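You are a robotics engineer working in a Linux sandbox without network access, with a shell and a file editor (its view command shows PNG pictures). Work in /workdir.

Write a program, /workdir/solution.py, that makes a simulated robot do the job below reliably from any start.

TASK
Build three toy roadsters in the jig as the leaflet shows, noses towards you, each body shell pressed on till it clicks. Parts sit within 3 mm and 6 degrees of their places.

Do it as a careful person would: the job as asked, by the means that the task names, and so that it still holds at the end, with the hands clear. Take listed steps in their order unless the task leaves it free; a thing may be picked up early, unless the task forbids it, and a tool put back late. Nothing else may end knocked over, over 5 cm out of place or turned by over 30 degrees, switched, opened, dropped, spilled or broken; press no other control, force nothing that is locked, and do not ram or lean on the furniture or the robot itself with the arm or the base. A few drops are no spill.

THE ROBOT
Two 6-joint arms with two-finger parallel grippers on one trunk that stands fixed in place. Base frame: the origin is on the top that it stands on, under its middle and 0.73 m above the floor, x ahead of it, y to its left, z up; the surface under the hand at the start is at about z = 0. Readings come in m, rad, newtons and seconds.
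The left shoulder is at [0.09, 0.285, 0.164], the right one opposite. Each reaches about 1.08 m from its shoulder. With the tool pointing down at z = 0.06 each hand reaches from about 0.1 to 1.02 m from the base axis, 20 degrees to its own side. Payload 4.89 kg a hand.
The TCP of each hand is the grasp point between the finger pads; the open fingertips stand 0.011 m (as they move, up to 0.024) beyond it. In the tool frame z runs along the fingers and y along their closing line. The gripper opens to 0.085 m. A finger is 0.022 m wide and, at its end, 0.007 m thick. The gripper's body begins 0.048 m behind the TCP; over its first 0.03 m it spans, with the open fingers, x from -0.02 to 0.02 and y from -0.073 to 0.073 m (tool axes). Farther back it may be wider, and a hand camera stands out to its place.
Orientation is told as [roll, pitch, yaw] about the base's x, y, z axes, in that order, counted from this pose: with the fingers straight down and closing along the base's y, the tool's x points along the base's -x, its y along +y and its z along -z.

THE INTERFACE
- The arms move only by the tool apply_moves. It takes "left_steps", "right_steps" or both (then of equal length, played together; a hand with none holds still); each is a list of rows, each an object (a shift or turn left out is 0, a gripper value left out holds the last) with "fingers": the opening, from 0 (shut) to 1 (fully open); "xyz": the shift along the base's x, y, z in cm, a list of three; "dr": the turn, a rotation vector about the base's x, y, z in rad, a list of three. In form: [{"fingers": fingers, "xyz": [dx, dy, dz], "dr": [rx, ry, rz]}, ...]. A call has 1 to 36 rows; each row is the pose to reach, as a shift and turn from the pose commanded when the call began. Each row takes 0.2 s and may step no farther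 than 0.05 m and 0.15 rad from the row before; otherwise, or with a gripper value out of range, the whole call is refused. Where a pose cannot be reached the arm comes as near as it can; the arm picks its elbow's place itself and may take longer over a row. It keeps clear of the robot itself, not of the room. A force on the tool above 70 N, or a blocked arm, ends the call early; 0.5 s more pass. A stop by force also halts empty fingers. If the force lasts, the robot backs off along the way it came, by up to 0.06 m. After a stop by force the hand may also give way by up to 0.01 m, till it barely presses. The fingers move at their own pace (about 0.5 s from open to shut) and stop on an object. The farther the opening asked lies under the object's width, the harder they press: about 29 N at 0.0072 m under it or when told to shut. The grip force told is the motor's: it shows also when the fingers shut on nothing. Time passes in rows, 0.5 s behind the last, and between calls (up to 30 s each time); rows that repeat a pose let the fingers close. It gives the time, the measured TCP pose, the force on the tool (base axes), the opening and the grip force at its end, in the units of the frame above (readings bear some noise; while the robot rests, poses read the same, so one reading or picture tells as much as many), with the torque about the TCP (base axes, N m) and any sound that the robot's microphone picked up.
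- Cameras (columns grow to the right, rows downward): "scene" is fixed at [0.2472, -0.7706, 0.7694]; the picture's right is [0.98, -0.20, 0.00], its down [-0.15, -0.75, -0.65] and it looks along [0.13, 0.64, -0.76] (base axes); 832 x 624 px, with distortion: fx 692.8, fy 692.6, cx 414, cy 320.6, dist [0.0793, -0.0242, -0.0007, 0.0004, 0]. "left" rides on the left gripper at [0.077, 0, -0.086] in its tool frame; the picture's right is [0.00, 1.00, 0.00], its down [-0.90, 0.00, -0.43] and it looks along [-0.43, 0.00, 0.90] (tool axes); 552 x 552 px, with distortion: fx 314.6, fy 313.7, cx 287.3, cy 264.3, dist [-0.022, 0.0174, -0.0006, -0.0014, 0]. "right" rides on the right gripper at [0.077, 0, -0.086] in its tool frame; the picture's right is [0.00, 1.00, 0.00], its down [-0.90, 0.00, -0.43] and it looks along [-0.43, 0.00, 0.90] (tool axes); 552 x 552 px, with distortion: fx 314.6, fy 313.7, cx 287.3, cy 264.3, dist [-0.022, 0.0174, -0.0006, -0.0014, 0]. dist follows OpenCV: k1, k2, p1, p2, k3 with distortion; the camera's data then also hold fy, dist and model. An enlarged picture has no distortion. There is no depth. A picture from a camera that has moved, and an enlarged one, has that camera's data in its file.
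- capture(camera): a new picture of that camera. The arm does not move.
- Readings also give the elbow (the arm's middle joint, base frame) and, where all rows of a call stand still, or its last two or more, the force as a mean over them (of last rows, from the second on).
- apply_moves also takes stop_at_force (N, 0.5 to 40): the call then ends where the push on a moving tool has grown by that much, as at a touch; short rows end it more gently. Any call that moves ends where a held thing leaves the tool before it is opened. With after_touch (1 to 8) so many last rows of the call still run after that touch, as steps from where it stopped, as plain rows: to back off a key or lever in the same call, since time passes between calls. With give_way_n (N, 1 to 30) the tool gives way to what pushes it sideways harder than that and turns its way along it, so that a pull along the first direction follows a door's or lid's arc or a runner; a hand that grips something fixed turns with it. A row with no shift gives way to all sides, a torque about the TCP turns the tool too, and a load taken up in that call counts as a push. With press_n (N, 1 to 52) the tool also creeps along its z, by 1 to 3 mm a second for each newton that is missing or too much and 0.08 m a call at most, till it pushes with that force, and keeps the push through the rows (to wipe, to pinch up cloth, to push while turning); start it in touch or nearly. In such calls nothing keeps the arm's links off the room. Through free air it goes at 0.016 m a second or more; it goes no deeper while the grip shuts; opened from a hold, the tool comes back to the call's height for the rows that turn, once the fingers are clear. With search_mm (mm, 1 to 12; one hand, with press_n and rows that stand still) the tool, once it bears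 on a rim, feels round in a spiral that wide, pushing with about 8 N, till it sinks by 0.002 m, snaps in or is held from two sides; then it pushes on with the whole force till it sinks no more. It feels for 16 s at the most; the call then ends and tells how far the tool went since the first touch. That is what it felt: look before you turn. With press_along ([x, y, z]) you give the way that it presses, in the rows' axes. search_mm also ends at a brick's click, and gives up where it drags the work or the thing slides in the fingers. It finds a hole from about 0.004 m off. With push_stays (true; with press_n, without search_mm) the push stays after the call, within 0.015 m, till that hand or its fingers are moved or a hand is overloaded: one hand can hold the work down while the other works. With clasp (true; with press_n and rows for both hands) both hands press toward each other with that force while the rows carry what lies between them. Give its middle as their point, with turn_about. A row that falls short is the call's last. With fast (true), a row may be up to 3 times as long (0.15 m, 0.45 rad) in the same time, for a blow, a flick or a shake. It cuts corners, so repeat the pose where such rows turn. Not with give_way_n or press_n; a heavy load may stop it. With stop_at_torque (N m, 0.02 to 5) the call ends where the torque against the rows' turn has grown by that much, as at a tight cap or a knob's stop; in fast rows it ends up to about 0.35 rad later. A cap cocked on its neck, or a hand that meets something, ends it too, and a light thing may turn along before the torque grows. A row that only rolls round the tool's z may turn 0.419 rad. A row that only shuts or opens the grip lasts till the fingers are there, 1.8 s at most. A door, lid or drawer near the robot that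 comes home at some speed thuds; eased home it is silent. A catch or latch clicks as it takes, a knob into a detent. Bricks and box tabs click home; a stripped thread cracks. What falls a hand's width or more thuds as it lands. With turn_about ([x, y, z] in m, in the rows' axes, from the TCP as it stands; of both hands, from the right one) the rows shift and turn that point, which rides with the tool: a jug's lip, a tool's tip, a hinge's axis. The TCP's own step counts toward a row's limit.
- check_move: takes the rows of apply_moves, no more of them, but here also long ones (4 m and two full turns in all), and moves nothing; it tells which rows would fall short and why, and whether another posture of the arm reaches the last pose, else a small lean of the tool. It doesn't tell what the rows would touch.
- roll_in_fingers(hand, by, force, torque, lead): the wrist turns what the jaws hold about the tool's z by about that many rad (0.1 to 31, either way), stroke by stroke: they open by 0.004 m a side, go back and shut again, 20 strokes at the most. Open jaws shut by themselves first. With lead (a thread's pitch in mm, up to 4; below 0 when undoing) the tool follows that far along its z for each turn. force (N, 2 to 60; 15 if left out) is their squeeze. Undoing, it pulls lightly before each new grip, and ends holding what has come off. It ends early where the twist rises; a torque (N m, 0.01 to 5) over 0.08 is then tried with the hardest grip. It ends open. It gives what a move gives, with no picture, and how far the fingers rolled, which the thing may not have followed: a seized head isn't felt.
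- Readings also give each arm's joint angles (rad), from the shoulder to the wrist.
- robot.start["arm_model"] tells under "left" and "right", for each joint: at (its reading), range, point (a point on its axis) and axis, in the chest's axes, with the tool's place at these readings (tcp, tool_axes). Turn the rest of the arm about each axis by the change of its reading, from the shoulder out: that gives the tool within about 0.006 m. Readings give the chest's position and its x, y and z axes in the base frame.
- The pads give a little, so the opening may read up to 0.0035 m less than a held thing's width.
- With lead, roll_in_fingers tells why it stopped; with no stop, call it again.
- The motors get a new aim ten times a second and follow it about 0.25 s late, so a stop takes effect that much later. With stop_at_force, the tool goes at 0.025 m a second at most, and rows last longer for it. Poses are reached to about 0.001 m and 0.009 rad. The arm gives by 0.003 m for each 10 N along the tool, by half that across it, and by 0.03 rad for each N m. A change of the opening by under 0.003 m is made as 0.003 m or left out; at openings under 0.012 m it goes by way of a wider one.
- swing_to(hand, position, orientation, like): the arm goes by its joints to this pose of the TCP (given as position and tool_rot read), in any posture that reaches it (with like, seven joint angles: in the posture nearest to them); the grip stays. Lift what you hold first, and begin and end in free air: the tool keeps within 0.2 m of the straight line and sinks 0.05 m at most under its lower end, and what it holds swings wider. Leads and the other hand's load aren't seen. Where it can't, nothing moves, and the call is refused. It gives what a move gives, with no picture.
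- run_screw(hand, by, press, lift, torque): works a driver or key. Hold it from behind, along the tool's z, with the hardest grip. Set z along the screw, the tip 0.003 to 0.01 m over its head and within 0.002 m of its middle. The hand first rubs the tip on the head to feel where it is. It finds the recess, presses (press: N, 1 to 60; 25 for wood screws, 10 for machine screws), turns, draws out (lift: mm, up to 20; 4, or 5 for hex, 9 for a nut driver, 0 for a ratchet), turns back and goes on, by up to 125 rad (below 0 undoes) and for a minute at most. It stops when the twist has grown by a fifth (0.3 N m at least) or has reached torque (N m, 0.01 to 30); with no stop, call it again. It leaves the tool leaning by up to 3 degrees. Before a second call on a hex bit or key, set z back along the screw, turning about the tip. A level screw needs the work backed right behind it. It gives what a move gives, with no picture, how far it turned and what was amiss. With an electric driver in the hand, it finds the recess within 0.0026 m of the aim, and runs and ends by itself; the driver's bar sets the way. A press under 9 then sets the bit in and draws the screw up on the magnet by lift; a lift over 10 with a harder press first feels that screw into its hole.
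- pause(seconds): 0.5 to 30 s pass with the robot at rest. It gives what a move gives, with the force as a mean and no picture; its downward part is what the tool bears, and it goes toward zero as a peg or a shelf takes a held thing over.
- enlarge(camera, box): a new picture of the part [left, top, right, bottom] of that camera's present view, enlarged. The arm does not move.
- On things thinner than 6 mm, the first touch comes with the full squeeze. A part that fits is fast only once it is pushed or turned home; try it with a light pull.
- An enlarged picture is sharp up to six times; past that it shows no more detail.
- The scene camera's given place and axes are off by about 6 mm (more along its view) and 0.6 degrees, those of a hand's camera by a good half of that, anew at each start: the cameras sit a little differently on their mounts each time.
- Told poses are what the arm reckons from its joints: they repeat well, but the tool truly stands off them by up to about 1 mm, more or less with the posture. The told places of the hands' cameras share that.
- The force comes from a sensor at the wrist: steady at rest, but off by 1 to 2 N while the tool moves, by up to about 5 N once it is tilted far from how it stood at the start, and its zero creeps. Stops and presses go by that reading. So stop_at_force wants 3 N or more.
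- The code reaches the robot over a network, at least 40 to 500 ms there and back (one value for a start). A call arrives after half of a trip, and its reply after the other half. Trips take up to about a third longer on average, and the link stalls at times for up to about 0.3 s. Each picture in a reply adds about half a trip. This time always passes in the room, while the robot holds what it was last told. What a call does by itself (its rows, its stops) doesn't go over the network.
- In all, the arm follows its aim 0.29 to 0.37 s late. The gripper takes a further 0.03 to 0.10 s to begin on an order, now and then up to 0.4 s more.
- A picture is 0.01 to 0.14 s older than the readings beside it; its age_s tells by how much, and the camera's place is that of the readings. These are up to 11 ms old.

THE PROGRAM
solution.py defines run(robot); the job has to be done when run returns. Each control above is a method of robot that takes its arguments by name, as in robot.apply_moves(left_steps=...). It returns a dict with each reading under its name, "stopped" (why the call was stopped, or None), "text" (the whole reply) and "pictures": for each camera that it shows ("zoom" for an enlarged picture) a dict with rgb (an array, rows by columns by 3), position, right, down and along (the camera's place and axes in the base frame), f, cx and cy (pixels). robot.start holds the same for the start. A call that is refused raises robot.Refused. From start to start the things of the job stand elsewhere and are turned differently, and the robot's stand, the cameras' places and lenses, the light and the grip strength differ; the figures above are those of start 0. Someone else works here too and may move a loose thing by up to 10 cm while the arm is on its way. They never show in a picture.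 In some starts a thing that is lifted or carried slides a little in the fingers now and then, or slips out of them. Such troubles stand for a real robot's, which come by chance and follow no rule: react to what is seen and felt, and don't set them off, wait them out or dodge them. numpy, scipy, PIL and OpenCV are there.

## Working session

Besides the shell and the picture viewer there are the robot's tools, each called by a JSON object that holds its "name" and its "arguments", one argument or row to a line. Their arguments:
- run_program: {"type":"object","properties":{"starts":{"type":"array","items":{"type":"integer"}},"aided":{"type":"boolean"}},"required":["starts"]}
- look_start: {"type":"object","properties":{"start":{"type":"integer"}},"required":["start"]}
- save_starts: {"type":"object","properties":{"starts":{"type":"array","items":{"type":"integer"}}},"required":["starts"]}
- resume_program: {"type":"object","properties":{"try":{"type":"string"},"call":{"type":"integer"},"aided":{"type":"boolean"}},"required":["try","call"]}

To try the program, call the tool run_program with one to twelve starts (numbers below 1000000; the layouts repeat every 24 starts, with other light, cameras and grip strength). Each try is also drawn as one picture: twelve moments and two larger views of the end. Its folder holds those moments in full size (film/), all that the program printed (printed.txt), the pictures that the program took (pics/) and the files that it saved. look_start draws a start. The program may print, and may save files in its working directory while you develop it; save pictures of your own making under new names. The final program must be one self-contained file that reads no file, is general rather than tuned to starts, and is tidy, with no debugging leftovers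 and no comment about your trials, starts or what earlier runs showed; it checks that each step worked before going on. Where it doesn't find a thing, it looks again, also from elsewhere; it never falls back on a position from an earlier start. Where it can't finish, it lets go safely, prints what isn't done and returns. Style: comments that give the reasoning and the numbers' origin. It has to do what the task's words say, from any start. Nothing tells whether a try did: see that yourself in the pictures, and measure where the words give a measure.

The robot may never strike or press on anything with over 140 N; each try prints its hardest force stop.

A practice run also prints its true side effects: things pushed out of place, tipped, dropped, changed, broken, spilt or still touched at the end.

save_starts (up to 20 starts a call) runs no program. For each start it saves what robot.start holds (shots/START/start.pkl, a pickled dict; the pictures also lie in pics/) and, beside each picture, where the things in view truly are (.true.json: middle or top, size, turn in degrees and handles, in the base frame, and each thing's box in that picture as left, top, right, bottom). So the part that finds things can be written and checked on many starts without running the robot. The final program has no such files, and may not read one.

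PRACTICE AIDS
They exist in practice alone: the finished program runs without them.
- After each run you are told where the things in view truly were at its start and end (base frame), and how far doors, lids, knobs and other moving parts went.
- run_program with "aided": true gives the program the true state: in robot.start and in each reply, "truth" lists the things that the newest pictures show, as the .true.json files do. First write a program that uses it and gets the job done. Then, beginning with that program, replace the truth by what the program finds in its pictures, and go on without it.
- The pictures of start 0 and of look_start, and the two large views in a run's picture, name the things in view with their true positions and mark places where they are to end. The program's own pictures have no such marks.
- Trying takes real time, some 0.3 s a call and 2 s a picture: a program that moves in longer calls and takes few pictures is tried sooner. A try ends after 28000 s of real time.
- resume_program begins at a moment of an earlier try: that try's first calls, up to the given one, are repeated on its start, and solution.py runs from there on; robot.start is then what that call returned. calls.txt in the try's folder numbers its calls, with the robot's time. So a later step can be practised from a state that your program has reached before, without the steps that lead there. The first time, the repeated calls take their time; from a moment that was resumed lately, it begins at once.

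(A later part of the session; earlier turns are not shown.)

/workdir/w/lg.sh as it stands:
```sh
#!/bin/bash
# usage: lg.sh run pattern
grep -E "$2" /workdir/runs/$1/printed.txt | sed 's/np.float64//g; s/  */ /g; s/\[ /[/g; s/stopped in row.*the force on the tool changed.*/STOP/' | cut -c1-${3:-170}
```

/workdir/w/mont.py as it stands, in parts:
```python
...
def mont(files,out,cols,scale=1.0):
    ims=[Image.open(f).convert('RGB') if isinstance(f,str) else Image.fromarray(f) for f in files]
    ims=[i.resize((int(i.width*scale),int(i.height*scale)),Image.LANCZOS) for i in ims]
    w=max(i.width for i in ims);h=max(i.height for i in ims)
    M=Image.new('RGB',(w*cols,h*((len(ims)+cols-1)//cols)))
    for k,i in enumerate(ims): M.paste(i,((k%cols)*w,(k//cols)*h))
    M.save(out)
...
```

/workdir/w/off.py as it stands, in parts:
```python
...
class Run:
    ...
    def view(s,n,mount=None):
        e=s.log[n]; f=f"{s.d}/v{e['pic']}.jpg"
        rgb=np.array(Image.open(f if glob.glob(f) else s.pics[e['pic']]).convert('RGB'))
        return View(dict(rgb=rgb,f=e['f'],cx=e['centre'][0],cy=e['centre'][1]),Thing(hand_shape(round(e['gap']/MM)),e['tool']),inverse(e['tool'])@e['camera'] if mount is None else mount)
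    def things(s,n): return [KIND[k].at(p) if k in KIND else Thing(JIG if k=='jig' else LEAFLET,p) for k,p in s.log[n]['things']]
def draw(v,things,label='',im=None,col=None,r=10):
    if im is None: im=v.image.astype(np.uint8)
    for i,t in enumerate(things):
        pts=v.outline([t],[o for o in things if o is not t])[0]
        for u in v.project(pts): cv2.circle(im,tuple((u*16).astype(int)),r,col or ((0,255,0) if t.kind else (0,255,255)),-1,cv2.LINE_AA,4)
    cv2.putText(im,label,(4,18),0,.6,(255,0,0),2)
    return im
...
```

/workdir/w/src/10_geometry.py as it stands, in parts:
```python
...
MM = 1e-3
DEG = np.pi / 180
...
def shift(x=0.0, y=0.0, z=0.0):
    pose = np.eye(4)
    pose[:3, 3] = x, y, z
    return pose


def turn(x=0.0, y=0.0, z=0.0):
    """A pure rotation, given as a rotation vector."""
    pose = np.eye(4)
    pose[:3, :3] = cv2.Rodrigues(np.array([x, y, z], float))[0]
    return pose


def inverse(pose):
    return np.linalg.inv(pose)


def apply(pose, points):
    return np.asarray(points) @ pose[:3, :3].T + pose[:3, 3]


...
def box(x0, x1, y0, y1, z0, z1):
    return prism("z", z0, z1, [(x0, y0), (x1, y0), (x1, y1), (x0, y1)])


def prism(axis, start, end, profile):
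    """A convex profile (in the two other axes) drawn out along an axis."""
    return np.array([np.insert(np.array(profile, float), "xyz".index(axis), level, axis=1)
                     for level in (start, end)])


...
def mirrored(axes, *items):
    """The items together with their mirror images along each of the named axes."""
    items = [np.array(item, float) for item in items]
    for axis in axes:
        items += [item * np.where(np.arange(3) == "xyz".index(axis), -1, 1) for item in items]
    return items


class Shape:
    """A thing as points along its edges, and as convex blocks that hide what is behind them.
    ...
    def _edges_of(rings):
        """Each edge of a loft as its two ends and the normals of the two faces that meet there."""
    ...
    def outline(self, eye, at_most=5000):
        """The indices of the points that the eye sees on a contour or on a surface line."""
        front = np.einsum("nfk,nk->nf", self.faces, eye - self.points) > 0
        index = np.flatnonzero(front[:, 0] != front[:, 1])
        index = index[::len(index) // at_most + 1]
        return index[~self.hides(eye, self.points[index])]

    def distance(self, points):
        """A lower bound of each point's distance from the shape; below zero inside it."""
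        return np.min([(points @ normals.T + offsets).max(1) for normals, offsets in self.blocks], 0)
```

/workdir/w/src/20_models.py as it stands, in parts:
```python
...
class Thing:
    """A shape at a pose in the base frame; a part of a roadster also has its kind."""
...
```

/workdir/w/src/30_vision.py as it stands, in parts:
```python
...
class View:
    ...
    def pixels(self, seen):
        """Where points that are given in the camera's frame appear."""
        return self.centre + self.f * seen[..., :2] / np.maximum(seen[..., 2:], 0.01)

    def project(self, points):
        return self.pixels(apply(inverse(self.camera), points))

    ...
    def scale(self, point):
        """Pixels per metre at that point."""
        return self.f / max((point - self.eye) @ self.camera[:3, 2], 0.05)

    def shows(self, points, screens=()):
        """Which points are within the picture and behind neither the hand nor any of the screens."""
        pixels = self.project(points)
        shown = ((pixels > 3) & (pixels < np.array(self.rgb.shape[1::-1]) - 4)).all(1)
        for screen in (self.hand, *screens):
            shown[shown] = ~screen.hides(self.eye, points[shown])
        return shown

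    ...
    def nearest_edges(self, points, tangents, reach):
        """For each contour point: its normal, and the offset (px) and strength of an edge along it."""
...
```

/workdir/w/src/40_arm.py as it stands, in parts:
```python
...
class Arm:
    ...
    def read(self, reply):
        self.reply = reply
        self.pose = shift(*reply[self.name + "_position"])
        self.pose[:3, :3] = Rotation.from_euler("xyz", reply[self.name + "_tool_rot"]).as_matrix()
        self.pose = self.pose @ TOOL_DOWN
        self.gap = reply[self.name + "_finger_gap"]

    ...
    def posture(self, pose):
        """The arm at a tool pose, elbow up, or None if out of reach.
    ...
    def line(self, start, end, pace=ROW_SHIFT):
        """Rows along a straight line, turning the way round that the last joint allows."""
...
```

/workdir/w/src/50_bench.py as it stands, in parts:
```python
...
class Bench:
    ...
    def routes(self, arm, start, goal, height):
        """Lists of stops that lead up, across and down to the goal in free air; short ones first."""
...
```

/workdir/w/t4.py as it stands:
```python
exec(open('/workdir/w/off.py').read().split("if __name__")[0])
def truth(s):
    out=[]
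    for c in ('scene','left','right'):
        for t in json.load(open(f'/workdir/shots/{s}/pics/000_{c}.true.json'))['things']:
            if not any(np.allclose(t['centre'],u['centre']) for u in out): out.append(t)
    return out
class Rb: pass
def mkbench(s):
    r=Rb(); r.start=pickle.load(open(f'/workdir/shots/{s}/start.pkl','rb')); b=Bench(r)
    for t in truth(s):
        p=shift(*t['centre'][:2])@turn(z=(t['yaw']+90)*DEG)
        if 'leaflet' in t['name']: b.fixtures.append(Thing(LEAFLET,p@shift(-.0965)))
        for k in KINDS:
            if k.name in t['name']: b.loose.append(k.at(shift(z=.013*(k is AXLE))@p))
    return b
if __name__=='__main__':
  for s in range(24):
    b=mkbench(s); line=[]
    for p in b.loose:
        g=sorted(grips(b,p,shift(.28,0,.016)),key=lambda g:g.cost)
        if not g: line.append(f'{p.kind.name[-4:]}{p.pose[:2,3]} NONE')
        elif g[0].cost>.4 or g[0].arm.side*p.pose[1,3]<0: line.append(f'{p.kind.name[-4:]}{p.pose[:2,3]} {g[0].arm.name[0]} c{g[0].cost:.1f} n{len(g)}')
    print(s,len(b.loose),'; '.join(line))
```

{"name": "run_program", "arguments": {
  "starts": [16,40],
  "aided": true
}}

```text
start 16: the program ran to its end; ended at 257 s after 154 calls; force stops 0; side effects: none; picture: runs/010_start16/film.png
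truly, at the start (base frame, m): roadster chassis middle [0.209, 0.152, 0.007], turned -74.0 degrees; wheel axle middle [0.391, 0.333, 0.013], turned -10.0 degrees; wheel axle middle [0.386, 0.302, 0.013], turned -10.0 degrees; seat tub middle [0.37, -0.241, 0.013], turned -3.0 degrees; roadster chassis middle [0.239, 0.22, 0.007], turned -89.0 degrees; wheel axle middle [0.381, 0.27, 0.013], turned -10.0 degrees; wheel axle middle [0.375, 0.239, 0.013], turned -10.0 degrees; seat tub middle [0.359, -0.339, 0.013], turned -5.0 degrees; roadster chassis middle [0.152, 0.324, 0.007], turned -90.0 degrees; wheel axle middle [0.37, 0.207, 0.013], turned -10.0 degrees; wheel axle middle [0.365, 0.176, 0.013], turned -10.0 degrees; seat tub middle [0.332, -0.48, 0.013], turned -64.0 degrees; body shell middle [0.27, -0.212, 0.015], turned -87.0 degrees; body shell middle [0.247, -0.296, 0.015], turned -89.0 degrees; body shell middle [0.189, -0.39, 0.015], turned -92.0 degrees; roadster leaflet middle [0.547, -0.337, 0.133], turned -94.0 degrees
truly, at the end (base frame, m): roadster chassis middle [0.209, 0.152, 0.007], turned -74.0 degrees; wheel axle middle [0.391, 0.333, 0.013], turned -10.0 degrees; wheel axle middle [0.386, 0.302, 0.013], turned -10.0 degrees; seat tub middle [0.37, -0.241, 0.013], turned -3.0 degrees; roadster chassis middle [0.239, 0.22, 0.007], turned -89.0 degrees; wheel axle middle [0.381, 0.27, 0.013], turned -10.0 degrees; wheel axle middle [0.375, 0.239, 0.013], turned -10.0 degrees; seat tub middle [0.359, -0.339, 0.013], turned -5.0 degrees; wheel axle middle [0.37, 0.207, 0.013], turned -10.0 degrees; wheel axle middle [0.365, 0.176, 0.013], turned -10.0 degrees; seat tub middle [0.332, -0.48, 0.013], turned -64.0 degrees; body shell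 middle [0.27, -0.212, 0.015], turned -86.0 degrees; body shell middle [0.247, -0.296, 0.015], turned -89.0 degrees; body shell middle [0.189, -0.39, 0.015], turned -92.0 degrees; roadster leaflet middle [0.557, -0.335, 0.133], turned -96.0 degrees
185s] held  0.82 [-0.85 -0.23 -0.76 -0.04  0.16 -0.06] 0.95 [-2.43  0.41 -5.96  0.44  2.56  0.37]
[35 189s] lean lifted [0.49] [449.76  29.66  29.14  -0.21   0.03   0.18]
[36 189s] held  0.8 [-0.66 -0.13 -0.93  0.08 -0.75 -0.03] 0.92 [-2.36  0.18 -6.17 -0.1   2.47  0.39]
[37 198s] lean carried [0.47] [ 271.57 -211.53    8.68   -0.07    0.26    3.55]
[38 198s] held  0.76 [-0.86 -0.23 -0.67 -0.02 -0.32 -0.06] 0.95 [-2.56  0.25 -6.55 -0.01  3.39  0.47]
[39 208s] grip  right 0.63 [ 0.    0.   32.82  0.    0.    0.  ] 39.0 [ 332.26 -478.88    0.36   -0.04    0.     27.26]
[40 213s] locate [0.87] seat tub [ 332.27 -479.72   -0.1    -0.13    0.32   26.36] [-0.38 -0.75 -0.46 -0.02  0.33 -0.89]
[41 221s] closed  27.1 [-0.24  0.33 -0.69 -0.06 -0.22  0.06] [-0.3, -0.4, 0.6] 40.4
[42 223s] closed [0.83] [ 332.13 -479.38   -0.1    -0.07    0.28   26.33]
[43 223s] held  0.87 [ 0.39  0.29  0.15 -0.    0.08  0.01] 0.89 [ 0.63  0.29 -1.25 -0.02  1.65  0.  ]
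[44 226s] lifted [0.82] [ 332.55 -479.87   30.1    -0.19    0.45   26.31]
[45 227s] held  0.89 [ 0.4   0.27  0.02 -0.08  0.25 -0.02] 0.9 [ 0.57  0.27 -0.27 -0.06  0.24 -0.01]
[46 235s] carried [0.74] [450.04  30.03   9.6    0.05   0.21   0.04]
[47 236s] held  0.88 [ 0.39  0.28  0.12 -0.1   0.14  0.04] 0.9 [ 0.56  0.27 -0.15 -0.1   0.1   0.04]
[48 242s] open [0.87] [450.03  29.93   0.1    0.04   0.22   0.07]
[49 242s] held  0.9 [ 0.3   0.25 -0.24 -0.15  0.25  0.13] 0.92 [ 0.3   0.26 -1.48 -0.13  2.1   0.14]
[50 247s] round [0.75] 0 -45
[51 251s] round [0.87] 0 -15
[52 257s] round [0.66] -45 -25
[53 262s] round [0.86] -90 -45
[54 268s] round [0.95] -90 10
[55 276s] round [0.93] 45 10
[56 282s] round [0.79] 90 -50
[57 287s] round [0.82] 90 -20
[58 292s] round [0.85] 135 -25
[59 296s] round [0.74] 180 -15
[60 300s] round [0.9] 180 35
[61 314s] lean open [0.83] [449.82  29.98  -0.24   0.03  -0.05   0.17]
[62 314s] held  0.9 [ 0.18  0.34 -0.51 -0.02  0.29 -0.01] 0.91 [ 0.2   0.34 -0.65 -0.02  0.2  -0.01]
[63 318s] lean closed [0.87] [449.94  29.99   0.06   0.04  -0.07   0.16]
[64 318s] held  0.88 [ 0.01  0.23 -0.55  0.08  0.33  0.25] 0.89 [-0.03  0.23 -0.51  0.02  0.59  0.25]
[65 322s] lean lifted [0.84] [449.52  29.79  30.16   0.03  -0.06   0.16]
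[66 322s] held  0.9 [-0.02  0.26 -0.7   0.08  0.46  0.35] 0.92 [-0.01  0.25 -1.94 -0.09  0.3   0.4 ]
[67 331s] lean carried [0.83] [ 331.68 -479.91    9.22   -0.3     0.63   26.13]
[68 331s] held  0.88 [ 0.06  0.23 -0.53 -0.25  0.16  0.31] 0.88 [ 0.07  0.23 -0.69 -0.28  0.17  0.31]

start 40: the program ran to its end; ended at 229 s after 154 calls; force stops 0; side effects: none; picture: runs/010_start40/film.png
truly, at the start (base frame, m): roadster chassis middle [0.209, 0.152, 0.007], turned -74.0 degrees; wheel axle middle [0.391, 0.333, 0.013], turned -10.0 degrees; wheel axle middle [0.386, 0.302, 0.013], turned -10.0 degrees; seat tub middle [0.37, -0.241, 0.013], turned -3.0 degrees; roadster chassis middle [0.239, 0.22, 0.007], turned -89.0 degrees; wheel axle middle [0.381, 0.27, 0.013], turned -10.0 degrees; wheel axle middle [0.375, 0.239, 0.013], turned -10.0 degrees; seat tub middle [0.359, -0.339, 0.013], turned -5.0 degrees; wheel axle middle [0.37, 0.207, 0.013], turned -10.0 degrees; wheel axle middle [0.365, 0.176, 0.013], turned -10.0 degrees; seat tub middle [0.332, -0.48, 0.013], turned -64.0 degrees; body shell middle [0.27, -0.212, 0.015], turned -87.0 degrees; body shell middle [0.247, -0.296, 0.015], turned -89.0 degrees; body shell middle [0.189, -0.39, 0.015], turned -92.0 degrees; roadster leaflet middle [0.547, -0.337, 0.133], turned -94.0 degrees; axle rack middle [0.378, 0.255, 0.004], turned -100.0 degrees
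truly, at the end (base frame, m): roadster chassis middle [0.209, 0.152, 0.007], turned -74.0 degrees; wheel axle middle [0.391, 0.333, 0.013], turned -10.0 degrees; wheel axle middle [0.386, 0.302, 0.013], turned -10.0 degrees; seat tub middle [0.37, -0.241, 0.013], turned -3.0 degrees; roadster chassis middle [0.239, 0.22, 0.007], turned -89.0 degrees; wheel axle middle [0.381, 0.27, 0.013], turned -10.0 degrees; wheel axle middle [0.375, 0.239, 0.013], turned -10.0 degrees; seat tub middle [0.359, -0.339, 0.013], turned -6.0 degrees; roadster chassis middle [0.152, 0.324, 0.007], turned -90.0 degrees; wheel axle middle [0.37, 0.207, 0.013], turned -10.0 degrees; wheel axle middle [0.365, 0.176, 0.013], turned -10.0 degrees; seat tub middle [0.332, -0.48, 0.013], turned -64.0 degrees; body shell middle [0.27, -0.213, 0.015], turned -87.0 degrees; body shell middle [0.247, -0.296, 0.015], turned -89.0 degrees; body shell middle [0.189, -0.39, 0.015], turned -92.0 degrees; roadster leaflet middle [0.557, -0.335, 0.133], turned -96.0 degrees
34 172s] held  0.84 [-1.18  0.18 -1.31  0.11 -0.38 -0.38] 0.92 [-2.98  0.03 -5.13  0.04  2.97 -0.5 ]
[35 175s] lean lifted [0.47] [449.83  30.12  29.71   0.08  -0.12   0.13]
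[36 175s] held  0.85 [-1.28  0.14 -1.09 -0.08 -0.47 -0.33] 0.91 [-2.8  -0.15 -4.8  -0.32  2.52 -0.53]
[37 183s] lean carried [0.49] [ 271.48 -213.31    9.28   -0.25    0.23    3.03]
[38 183s] held  0.8 [-0.92  0.22 -1.03 -0.02 -1.27 -0.21] 0.95 [-3.   -0.1  -5.25 -0.29  2.9  -0.46]
[39 191s] grip  right 0.69 [ 0.    0.   32.82  0.    0.    0.  ] 39.0 [ 358.94 -340.15   -0.59   -0.03   -0.01   84.35]
[40 198s] locate [0.91] seat tub [ 359.17 -338.39   -0.63   -0.08    0.08   84.33] [ 1.78 -0.05 -0.04  0.02  0.1  -0.02]
[41 206s] closed  27.3 [ 0.37 -0.07  0.19 -0.12  0.01 -0.19] [-0.1, 0.2, 0.8] 31.2
[42 207s] closed [0.92] [ 359.19 -338.36   -0.63    0.02    0.11   84.56]
[43 207s] held  0.92 [ 0.06 -0.08  0.28 -0.04  0.14 -0.18] 0.92 [ 0.06 -0.08  0.28 -0.04  0.14 -0.18]
[44 211s] lifted [0.93] [ 358.79 -338.07   29.57    0.01    0.1    84.55]
[45 211s] held  0.91 [-0.09 -0.04 -0.04  0.06  1.01 -0.1 ] 0.9 [ 0.05 -0.04 -0.53  0.08  1.45 -0.1 ]
[46 220s] carried [0.93] [449.51  30.22   9.57   0.03   0.09   0.11]
[47 220s] held  0.86 [ 0.07 -0.14  0.17 -0.07  0.32 -0.2 ] 0.92 [-0.38 -0.13 -0.37 -0.04  2.19 -0.19]
[48 226s] open [0.72] [449.6   30.41   0.77   0.03   0.12   0.09]
[49 226s] held  0.91 [-0.27 -0.13 -0.53 -0.07  0.13 -0.26] 0.93 [-0.44 -0.12 -1.66 -0.08  2.21 -0.24]
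[50 231s] round [0.84] 0 -45
[51 235s] round [0.69] 0 -15
[52 239s] round [0.8] -45 -25
[53 243s] round [0.3] -90 -45
[54 248s] round [0.6] -90 10
[55 254s] round [0.73] 45 10
[56 260s] round [0.19] 90 -50
[57 264s] round [0.31] 90 -20
[58 268s] round [0.36] 135 -25
[59 273s] round [0.51] 180 -15
[60 278s] round [0.8] 180 35
[61 292s] lean open [0.65] [449.95  30.43   0.55   0.18  -0.09  -0.09]
[62 292s] held  0.89 [-0.85 -0.26 -0.16 -0.17  0.28 -0.03] 0.89 [-0.84 -0.26 -0.2  -0.16  0.15 -0.03]
[63 295s] lean closed [0.6] [450.15  30.48   0.75   0.1   -0.1   -0.09]
[64 295s] held  0.91 [-1.02 -0.13 -0.33  0.17  0.16 -0.24] 0.91 [-1.06 -0.13 -0.25  0.13  0.48 -0.25]
[65 298s] lean lifted [0.6] [450.15  29.92  30.15   0.17  -0.1   -0.08]
[66 298s] held  0.9 [-1.05 -0.13 -0.45  0.06  0.28 -0.15] 0.91 [-1.07 -0.12 -0.    0.13  0.46 -0.18]
[67 306s] lean carried [0.64] [ 359.15 -338.55    9.64   -0.38    0.1    84.45]
[68 306s] held  0.91 [-0.92 -0.12 -0.49 -0.01  0.08 -0.26] 0.92 [-0.91 -0.12 -0.61 -0.05  0.04 -0.25]
```

```bash
cd /workdir; w/lg.sh 010_start16 '^\[([89]|1[0-9]|2[0-9]|3[0-4]) '; python3 w/off.py 010_start16 20-31 33; ls runs/010_start16/film
```

```text
[8 70s] survey [0.92, 0.84, 0.73, 0.79, 0.79, 0.68] [('hell', (0.72)), ('hell', (0.7)), ('hell', (0.65)), (' tub', (0.59)), (' tub', (0.58)), (' tub', (0.52))]
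[9 71s] grip right 0.67 [0. 0. 26.25 0. 0. 0. ] 55.0 [270.26 -210.35 -2.28 0.17 0.03 4.42]
[10 80s] locate [0.87] body shell [271.59 -211.79 -0.95 -0.11 0.33 3.65] [1.22 -1.53 1.33 -0.26 0.31 -0.77]
[11 88s] closed 41.5 [-0.17 0.12 0. 0.19 -0.05 -0.13] [0.0, 0.1, 0.2] 26.8
[12 89s] closed [0.64] [271.59 -211.74 -0.95 -0.28 0.33 3.86]
[13 89s] held 0.83 [1.21 -0.1 -0.4 0.01 -0.53 -0.36] 0.91 [3.12 0.27 -2.25 -0.01 -1.25 0.11]
[14 93s] lifted [0.6] [271.16 -211.65 28.75 -0.29 0.37 3.86]
[15 93s] held 0.84 [1.38 0.17 -0.68 0.19 -0.84 -0.1 ] 0.88 [2.95 0.39 -2.26 -0.08 -1.54 0.36]
[16 100s] carried [0.64] [450.2 30.26 10.15 -0.08 -0.15 -0. ]
[17 100s] held 0.87 [1.27 -0.07 -0.48 0.02 -0.6 -0.33] 0.91 [2.85 0.13 -2.05 -0.17 -1.35 0.03]
[18 107s] open [0.62] [450.2 30.36 0.85 -0.09 -0.15 0. ]
[19 107s] held 0.96 [-0.81 0.42 -0.85 -0. 0.54 0.39] 0.96 [-0.87 0.43 -0.78 0.01 0.57 0.39]
[20 112s] round [0.55] 0 -45
[21 116s] round [0.59] 0 -15
[22 121s] round [0.58] -45 -25
[23 127s] round [0.53] -90 -45
[24 132s] round [0.72] -90 10
[25 140s] round [0.55] 45 10
[26 146s] round [0.55] 90 -50
[27 151s] round [0.59] 90 -20
[28 156s] round [0.65] 135 -25
[29 161s] round [0.69] 180 -15
[30 166s] round [0.64] 180 35
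[31 179s] lean open [0.8] [449.66 29.85 -0.66 -0.19 0.03 -0.26]
[32 179s] held 0.99 [-0.39 0.64 -0.14 -0.08 0.37 0.63] 0.99 [-0.15 0.38 0.98 -0.37 -1.38 0.33]
[33 185s] lean closed [0.49] [449.96 29.75 -0.36 -0.23 0.03 0.2 ]
[34 185s] held 0.82 [-0.85 -0.23 -0.76 -0.04 0.16 -0.06] 0.95 [-2.43 0.41 -5.96 0.44 2.56 0.37]
00_0s.png
01_18s.png
02_31s.png
03_48s.png
04_75s.png
05_88s.png
06_115s.png
07_135s.png
08_161s.png
09_192s.png
10_220s.png
11_257s.png
```

View /workdir/w/a.png

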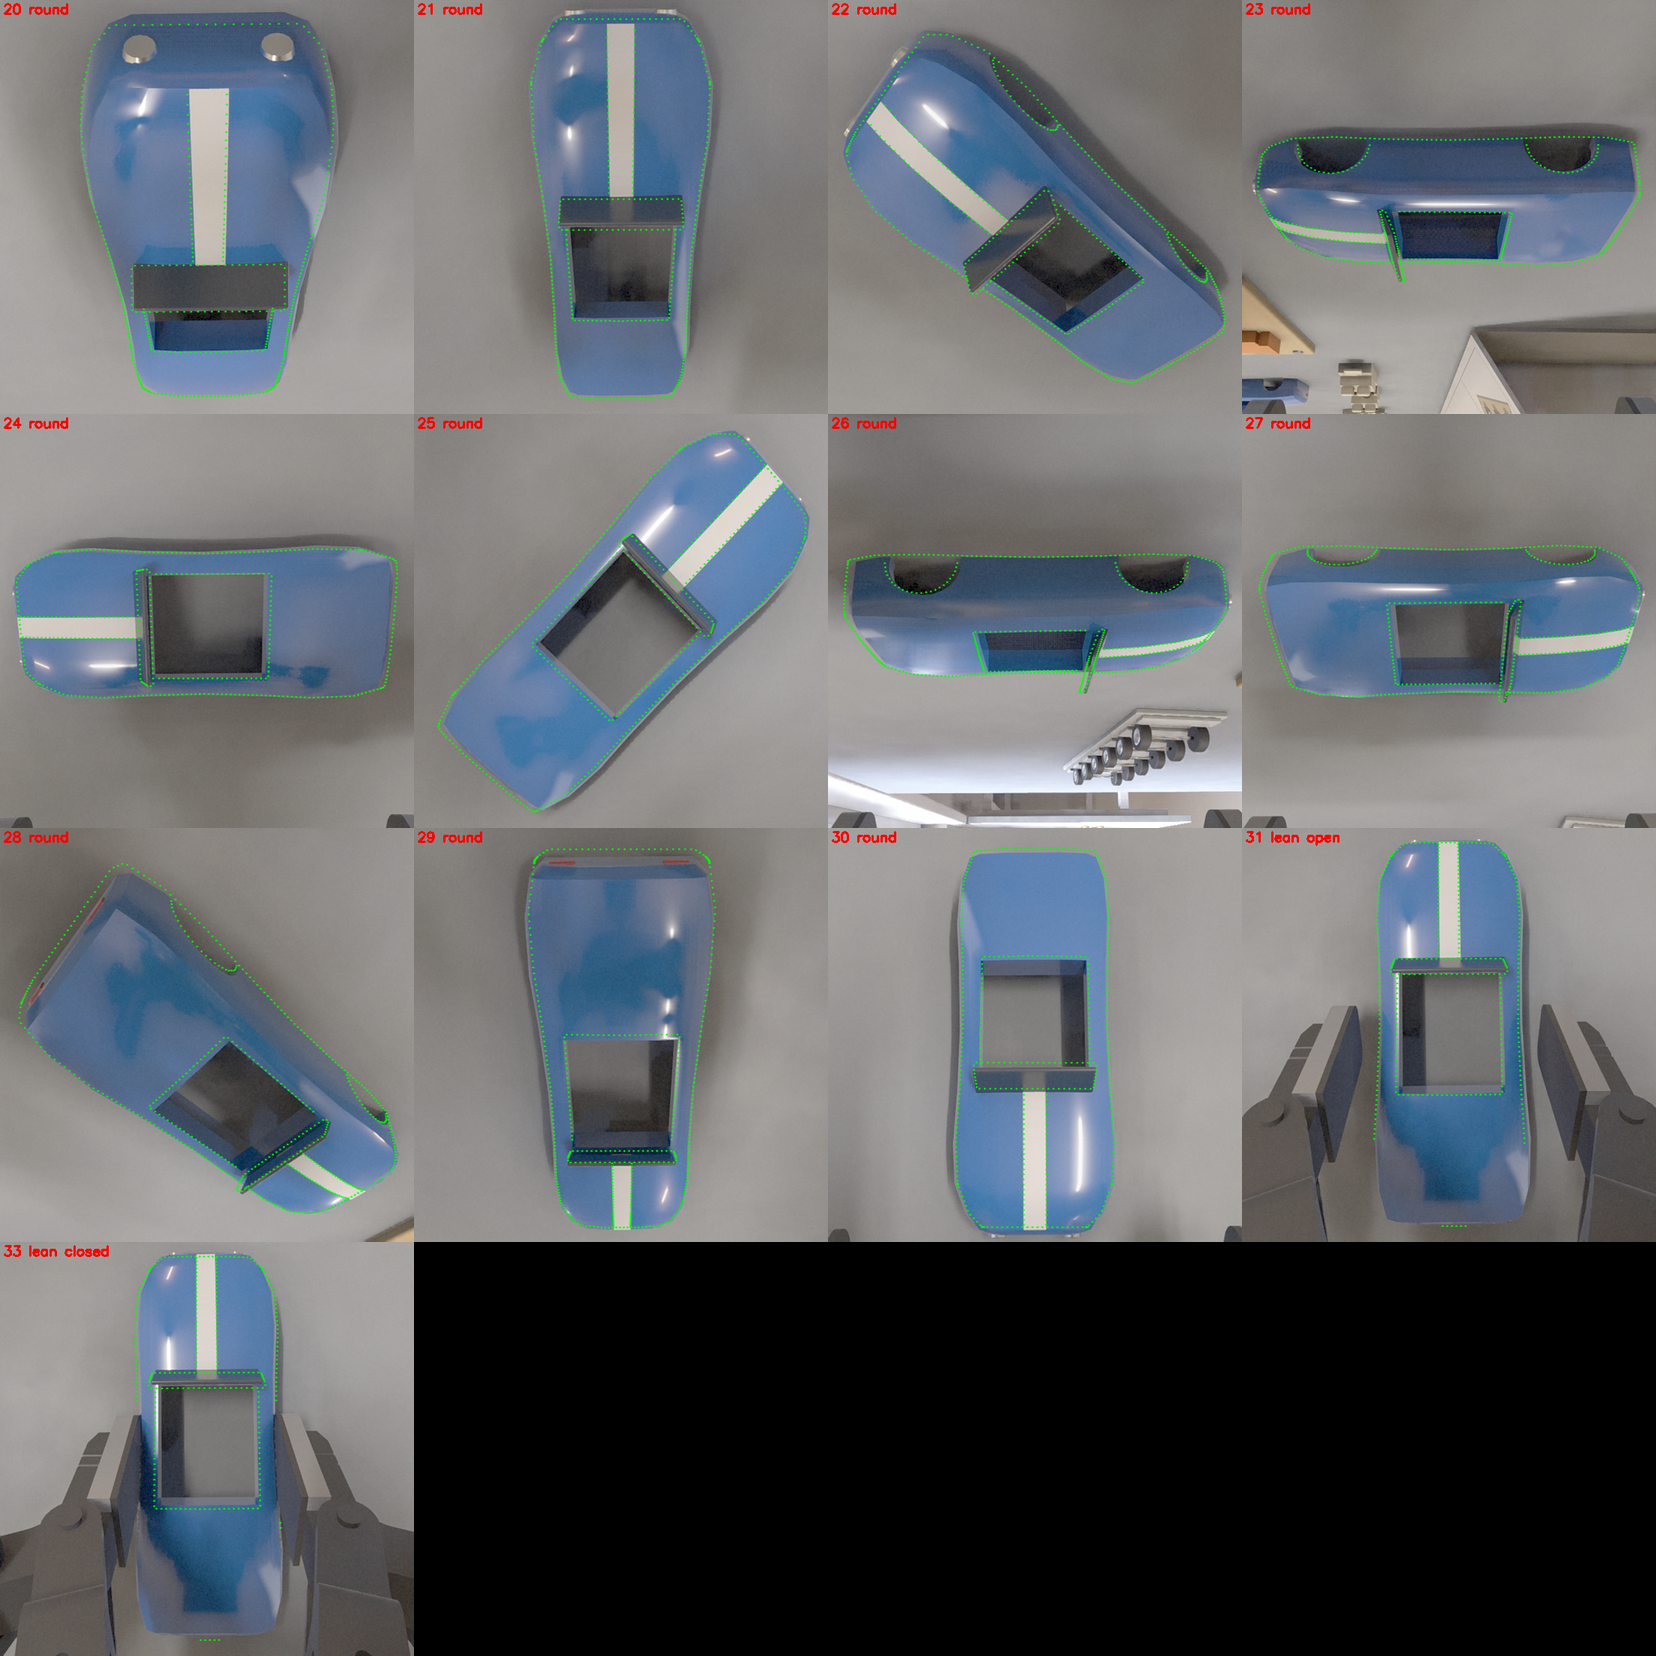

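```bash
cd /workdir; cat > w/t5.py <<'E'
exec(open('/workdir/w/t4.py').read().split("if __name__=='__main__':\n  for")[0])
b=mkbench(16); arm=b.arms[0]; R=Run('010_start16'); true=b.fixtures[-1]; b.fixtures[-1]=R.things(0)[0]
prev=None
for n,e in enumerate(R.log):
    if 'tool' not in e or n<2: continue
    if prev is not None:
        st=next(b.routes(arm,prev,e['tool'],.1),None)
        if st:
            rows=[r for a,c in zip([prev]+st,st) for r in arm.line(a,c)]
            d=np.array([true.distance(arm.posture(r).balls[:,:3])-arm.posture(r).balls[:,3] for r in rows])
            if d.min()<.03: print(n,e['tag'],d.min(0)/MM,np.unravel_index(d.argmin(),d.shape),len(rows))
    prev=e['tool']
E
python3 w/t5.py
cat > w/fit2.py <<'E'
exec(open('/workdir/w/off.py').read().split("if __name__")[0])
XS=[-57,-54,-50,-43,-33,-18,0,18,33,46,54,57]
def shell(p):
    rings=[]
    xs=[p['x%d'%i] if 'x%d'%i in p else x for i,x in enumerate(XS)]
    for i,x in enumerate(xs):
        w,h=p['w%d'%i],p['h%d'%i]
        half=[(w*p['k0'],0),(w,h*p['z1']),(w*p['k2'],h*p['z2']),(w*p['k3'],h*p['z3']),(w*.45,h*p['z4'])]
        rings.append([(x,y,z) for y,z in half+[(0,h)]+[(-y,z) for y,z in half[::-1]]])
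    hs=[p['h%d'%i] for i in range(len(xs))]
    up=(0,0,1)
    lines=[(l,up) for l in mirrored('y',[(p['sx'],0,hs[1]+p['sz0']),(p['sx'],p['sw'],hs[1]+p['sz0'])]+[(x,p['sw'],np.interp(x,xs,hs)+p['sz']) for x in (xs[2],xs[3],-33,-21)])]
    lines+=[(l,up) for l in mirrored('y',[(p['c0'],p['cw'],p['cz0']),(p['c1'],p['cw'],p['cz1']),(p['c1'],0,p['cz2'])])]
    an=np.linspace(0,np.pi,9)
    for sy in (-1,1):
        for l in mirrored('x',[(33+p['ar']*np.cos(a),sy*p['ay'],p['az']+p['ar']*np.sin(a)) for a in an]): lines.append((l,(0,sy,0)))
    ws=np.array([[(p['g0']-p['gt'],y,p['gz0']),(p['g0']+p['gt'],y,p['gz0']),(p['g1']+p['gt'],y,p['gz2']),(p['g1']-p['gt'],y,p['gz1'])] for y in (-p['gw'],p['gw'])])
    return [np.array(rings,float),ws],lines
def tub(p):
    r=1.0
    def rb(x0,x1,y0,y1,z0,z1,r): return prism('y',y0,y1,[(x0,z0),(x1,z0),(x1,z1-r),(x1-r,z1),(x0+r,z1),(x0,z1-r)])
    return [box(-p['L'],p['L'],-p['W'],p['W'],0,p['h']),*mirrored('x',box(p['t0'],p['t1'],-p['tw'],p['tw'],p['tz0'],p['tz1'])),
      box(p['u0'],p['u1'],-p['uw'],p['uw'],p['h'],p['uh']),box(p['d0'],p['d1'],-p['dw'],p['dw'],p['uh'],p['dh']),
      *mirrored('y',box(p['s0'],p['s1'],p['sy0'],p['sy1'],p['uh'],p['sh']))],[]
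P=dict(shell=dict(x0=-57,x1=-54.5,x2=-50,x10=54,x11=56.5,**{'w%d'%i:v for i,v in enumerate([14.5,18,20.5,22.3,22.7,21.8,21.4,21.9,22.6,22.4,20.5,17.4])},**{'h%d'%i:v for i,v in enumerate([11,15,16.8,18.2,19.6,20.5,20.5,20.9,21.5,20.6,18.7,14])},
   k0=1.0,z1=.44,k2=.97,z2=.73,k3=.9,z3=.92,z4=.99,sx=-54.5,sz0=.1,sw=3.05,sz=0.1,c0=-15,c1=18.6,cw=15,cz0=20,cz1=20.5,cz2=21,ar=10.5,ay=22.7,az=2,g0=-19.2,g1=-15.9,gz0=20.1,gz1=28.5,gz2=28,gt=.7,gw=15.8),
 tub=dict(L=26.5,W=14,h=7.9,t0=24.6,t1=38.6,tw=7,tz0=8,tz1=9.6,u0=-14,u1=16.5,uw=13.5,uh=17.6,d0=-13.5,d1=-9.8,dw=12.8,dh=19.8,s0=12.4,s1=16.3,sy0=1.4,sy1=12.1,sh=25.5))
name=sys.argv[1]; F=dict(shell=shell,tub=tub)[name]; P=P[name]; base=18 if name=='shell' else 48
V=[];names=[];x=[];sig=[]
def add(n,v,s):
    i=len(x); names.extend([n]*len(v)); x.extend(v); sig.extend(s); return list(range(i,i+len(v)))
pc=add('p',list(P.values()),[.03 if name=='shell' and a[0] in 'kz' else 1 for a in P])
for r in ('010_start16','010_start40'):
    R=Run(r); cam=add('cam',[0]*6,[.4,.4,.5,.1,.1,.1]); ob=add('ob',[0]*4,[1,1,.3,.5])
    for n in [base]+list(range(base+2,base+14)):
        V.append((R.view(n),cam+ob+add('v',[0]*3,[.25]*3)))
x=np.array(x,float);x0=x.copy();sig=np.array(sig)
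def TT(v,y): return inverse(shift(*y[10:]*MM)@v.camera@shift(*y[:3]*MM)@turn(*y[3:6]*DEG))@shift(.45,.03)@shift(*y[6:9]*MM)@turn(z=y[9]*DEG)
def edges(p):
    lo,li=F(p); return np.concatenate([Shape._edges_of(r) for r in lo]+[[(a,b,f,(0,0,0)) for a,b in zip(c,c[1:])] for c,f in li])
for it,reach in enumerate([2,2,1.5,1,1.5,1.5,1,1,1,1,.7,.7,.7,.6,.6,.5,.5]):
    s=sig.copy()
    if it<3: s[pc]=1e-4
    H=np.diag(1/s**2); g=(x-x0)/s**2; p=dict(zip(P,x[pc])); S=Shape(*F(p),spacing=1.,skin=.5 if name=='shell' else .15); dP={}; rr=[]
    for a in p:
        e=edges({**p,a:p[a]+1e-3}); dP[a]=(e[S.edge_of,0]+S.share*(e[S.edge_of,1]-e[S.edge_of,0]))*MM
    for v,cols in V:
        y=x[cols]; T=TT(v,y); W=v.camera@T; idx=S.outline(inverse(T)[:3,3]); idx=idx[v.shows(apply(W,S.points[idx]))]
        pts=apply(W,S.points[idx]); nn,off,st=v.nearest_edges(pts,S.tangents[idx]@W[:3,:3].T,reach*MM); tg=v.project(pts)+off[:,None]*nn; sc=1/v.scale(pts.mean(0))/MM
        res=lambda T,q:((v.pixels(apply(T,q[idx]))-tg)*nn).sum(1)*sc
        r=res(T,S.points); J=[(res(TT(v,y+1e-3*e),S.points)-r)/1e-3 for e in np.eye(13)]+[(res(T,dP[a])-r)/1e-3 for a in p]
        J=np.array(J).T; w=np.minimum(1,st/5)*S.weights[idx]/(1+(r/(reach*.25))**2)/(.5*max(1,reach))**2; c=cols+pc
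        H[np.ix_(c,c)]+=J.T@(J*w[:,None]); g[c]+=J.T@(w*r); rr+=list(abs(r[st>0]))
    x-=np.linalg.solve(H,g)
print(np.median(rr),' '.join('%s=%.2f'%kv for kv in zip(P,x[pc])))
print(x[V[0][1][:10]],x[V[-1][1][:10]],np.array([x[c[10:]] for v,c in V]).std(0))
mont([draw(v,[Thing(S,v.camera@TT(v,x[c]))],col=(0,255,0),r=7) for v,c in [V[i] for i in (0,1,2,4,7,9,10,11,12)]],'w/a.png',3)
E
python3 w/fit2.py tub; cp w/a.png w/b.png; python3 w/fit2.py shell
```

```text
26 round [106.61 110.79  91.28  64.12  44.48  20.12  54.54  62.62 129.09  58.72] (np.int64(11), np.int64(5)) 12
27 round [106.61 110.79  97.82  64.12  51.02  26.66  61.09  69.16 135.63  96.56] (np.int64(0), np.int64(5)) 6
28 round [113.54 148.76  80.95 125.17  78.28  26.58  57.3   45.08 126.53  64.81] (np.int64(3), np.int64(5)) 8
33 lean closed [160.08 100.21 173.    79.2  109.06 114.18 106.19  98.76  50.45 -23.42] (np.int64(4), np.int64(9)) 5
35 lean lifted [159.97 100.13 173.11  79.36 109.42 114.03 106.8   99.65  56.22  -9.62] (np.int64(3), np.int64(9)) 4
37 lean carried [ 87.8   64.09  96.28  48.15  50.41 114.03  42.73  29.53  75.61   9.77] (np.int64(0), np.int64(9)) 10
56 round [106.74 110.91  90.27  64.09  43.5   18.98  53.55  61.6  127.89  59.05] (np.int64(11), np.int64(5)) 12
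57 round [106.74 110.91  97.41  64.09  50.64  26.12  60.68  68.74 135.03  96.1 ] (np.int64(0), np.int64(5)) 6
58 round [114.09 148.76  80.06 124.95  78.83  26.87  56.58  43.94 125.36  63.48] (np.int64(3), np.int64(5)) 8
63 lean closed [160.23 100.39 173.15  79.39 109.23 113.73 106.36  98.92  49.54 -20.33] (np.int64(4), np.int64(9)) 5
65 lean lifted [160.01 100.16 172.93  79.18 109.02 113.53 106.16  98.74  59.51  -6.2 ] (np.int64(3), np.int64(9)) 4
67 lean carried [ 62.45  47.44  57.07  36.95  28.01 105.61  20.83   8.    75.49   9.78] (np.int64(3), np.int64(7)) 15
0.052615277036319075 L=26.22 W=13.95 h=8.49 t0=24.33 t1=38.41 tw=6.96 tz0=8.16 tz1=9.64 u0=-13.79 u1=16.49 uw=13.48 uh=17.68 d0=-13.39 d1=-9.79 dw=12.72 dh=20.15 s0=12.03 s1=16.07 sy0=1.76 sy1=11.94 sh=24.95
[-0.07 -0.4  -0.08 -0.09 -0.03  0.09 -0.14  0.09  0.09  0.14] [-0.1   0.06 -0.23  0.03  0.01 -0.08 -0.98  0.25  0.64 -0.06] [0.1  0.09 0.08]
0.04571398181116275 x0=-56.93 x1=-55.05 x2=-51.09 x10=54.00 x11=56.08 w0=15.10 w1=17.25 w2=19.98 w3=22.76 w4=23.17 w5=22.17 w6=21.79 w7=22.31 w8=23.18 w9=22.65 w10=20.59 w11=16.16 h0=13.34 h1=14.83 h2=15.99 h3=17.86 h4=19.20 h5=20.22 h6=20.13 h7=20.55 h8=21.16 h9=20.24 h10=18.91 h11=16.12 k0=0.99 z1=0.44 k2=0.98 z2=0.70 k3=0.91 z3=0.92 z4=1.01 sx=-56.51 sz0=-0.65 sw=3.05 sz=0.42 c0=-15.00 c1=18.47 cw=14.94 cz0=19.95 cz1=20.55 cz2=21.08 ar=10.53 ay=22.59 az=2.06 g0=-19.17 g1=-15.89 gz0=20.30 gz1=28.28 gz2=28.45 gt=0.72 gw=15.80
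[-0.11 -0.56 -0.13 -0.16 -0.04  0.15 -0.99  0.37 -0.11  0.22] [-0.2   0.16 -0.21  0.06  0.05 -0.13 -0.98 -0.15  0.49 -0.37] [0.11 0.1  0.11]
```

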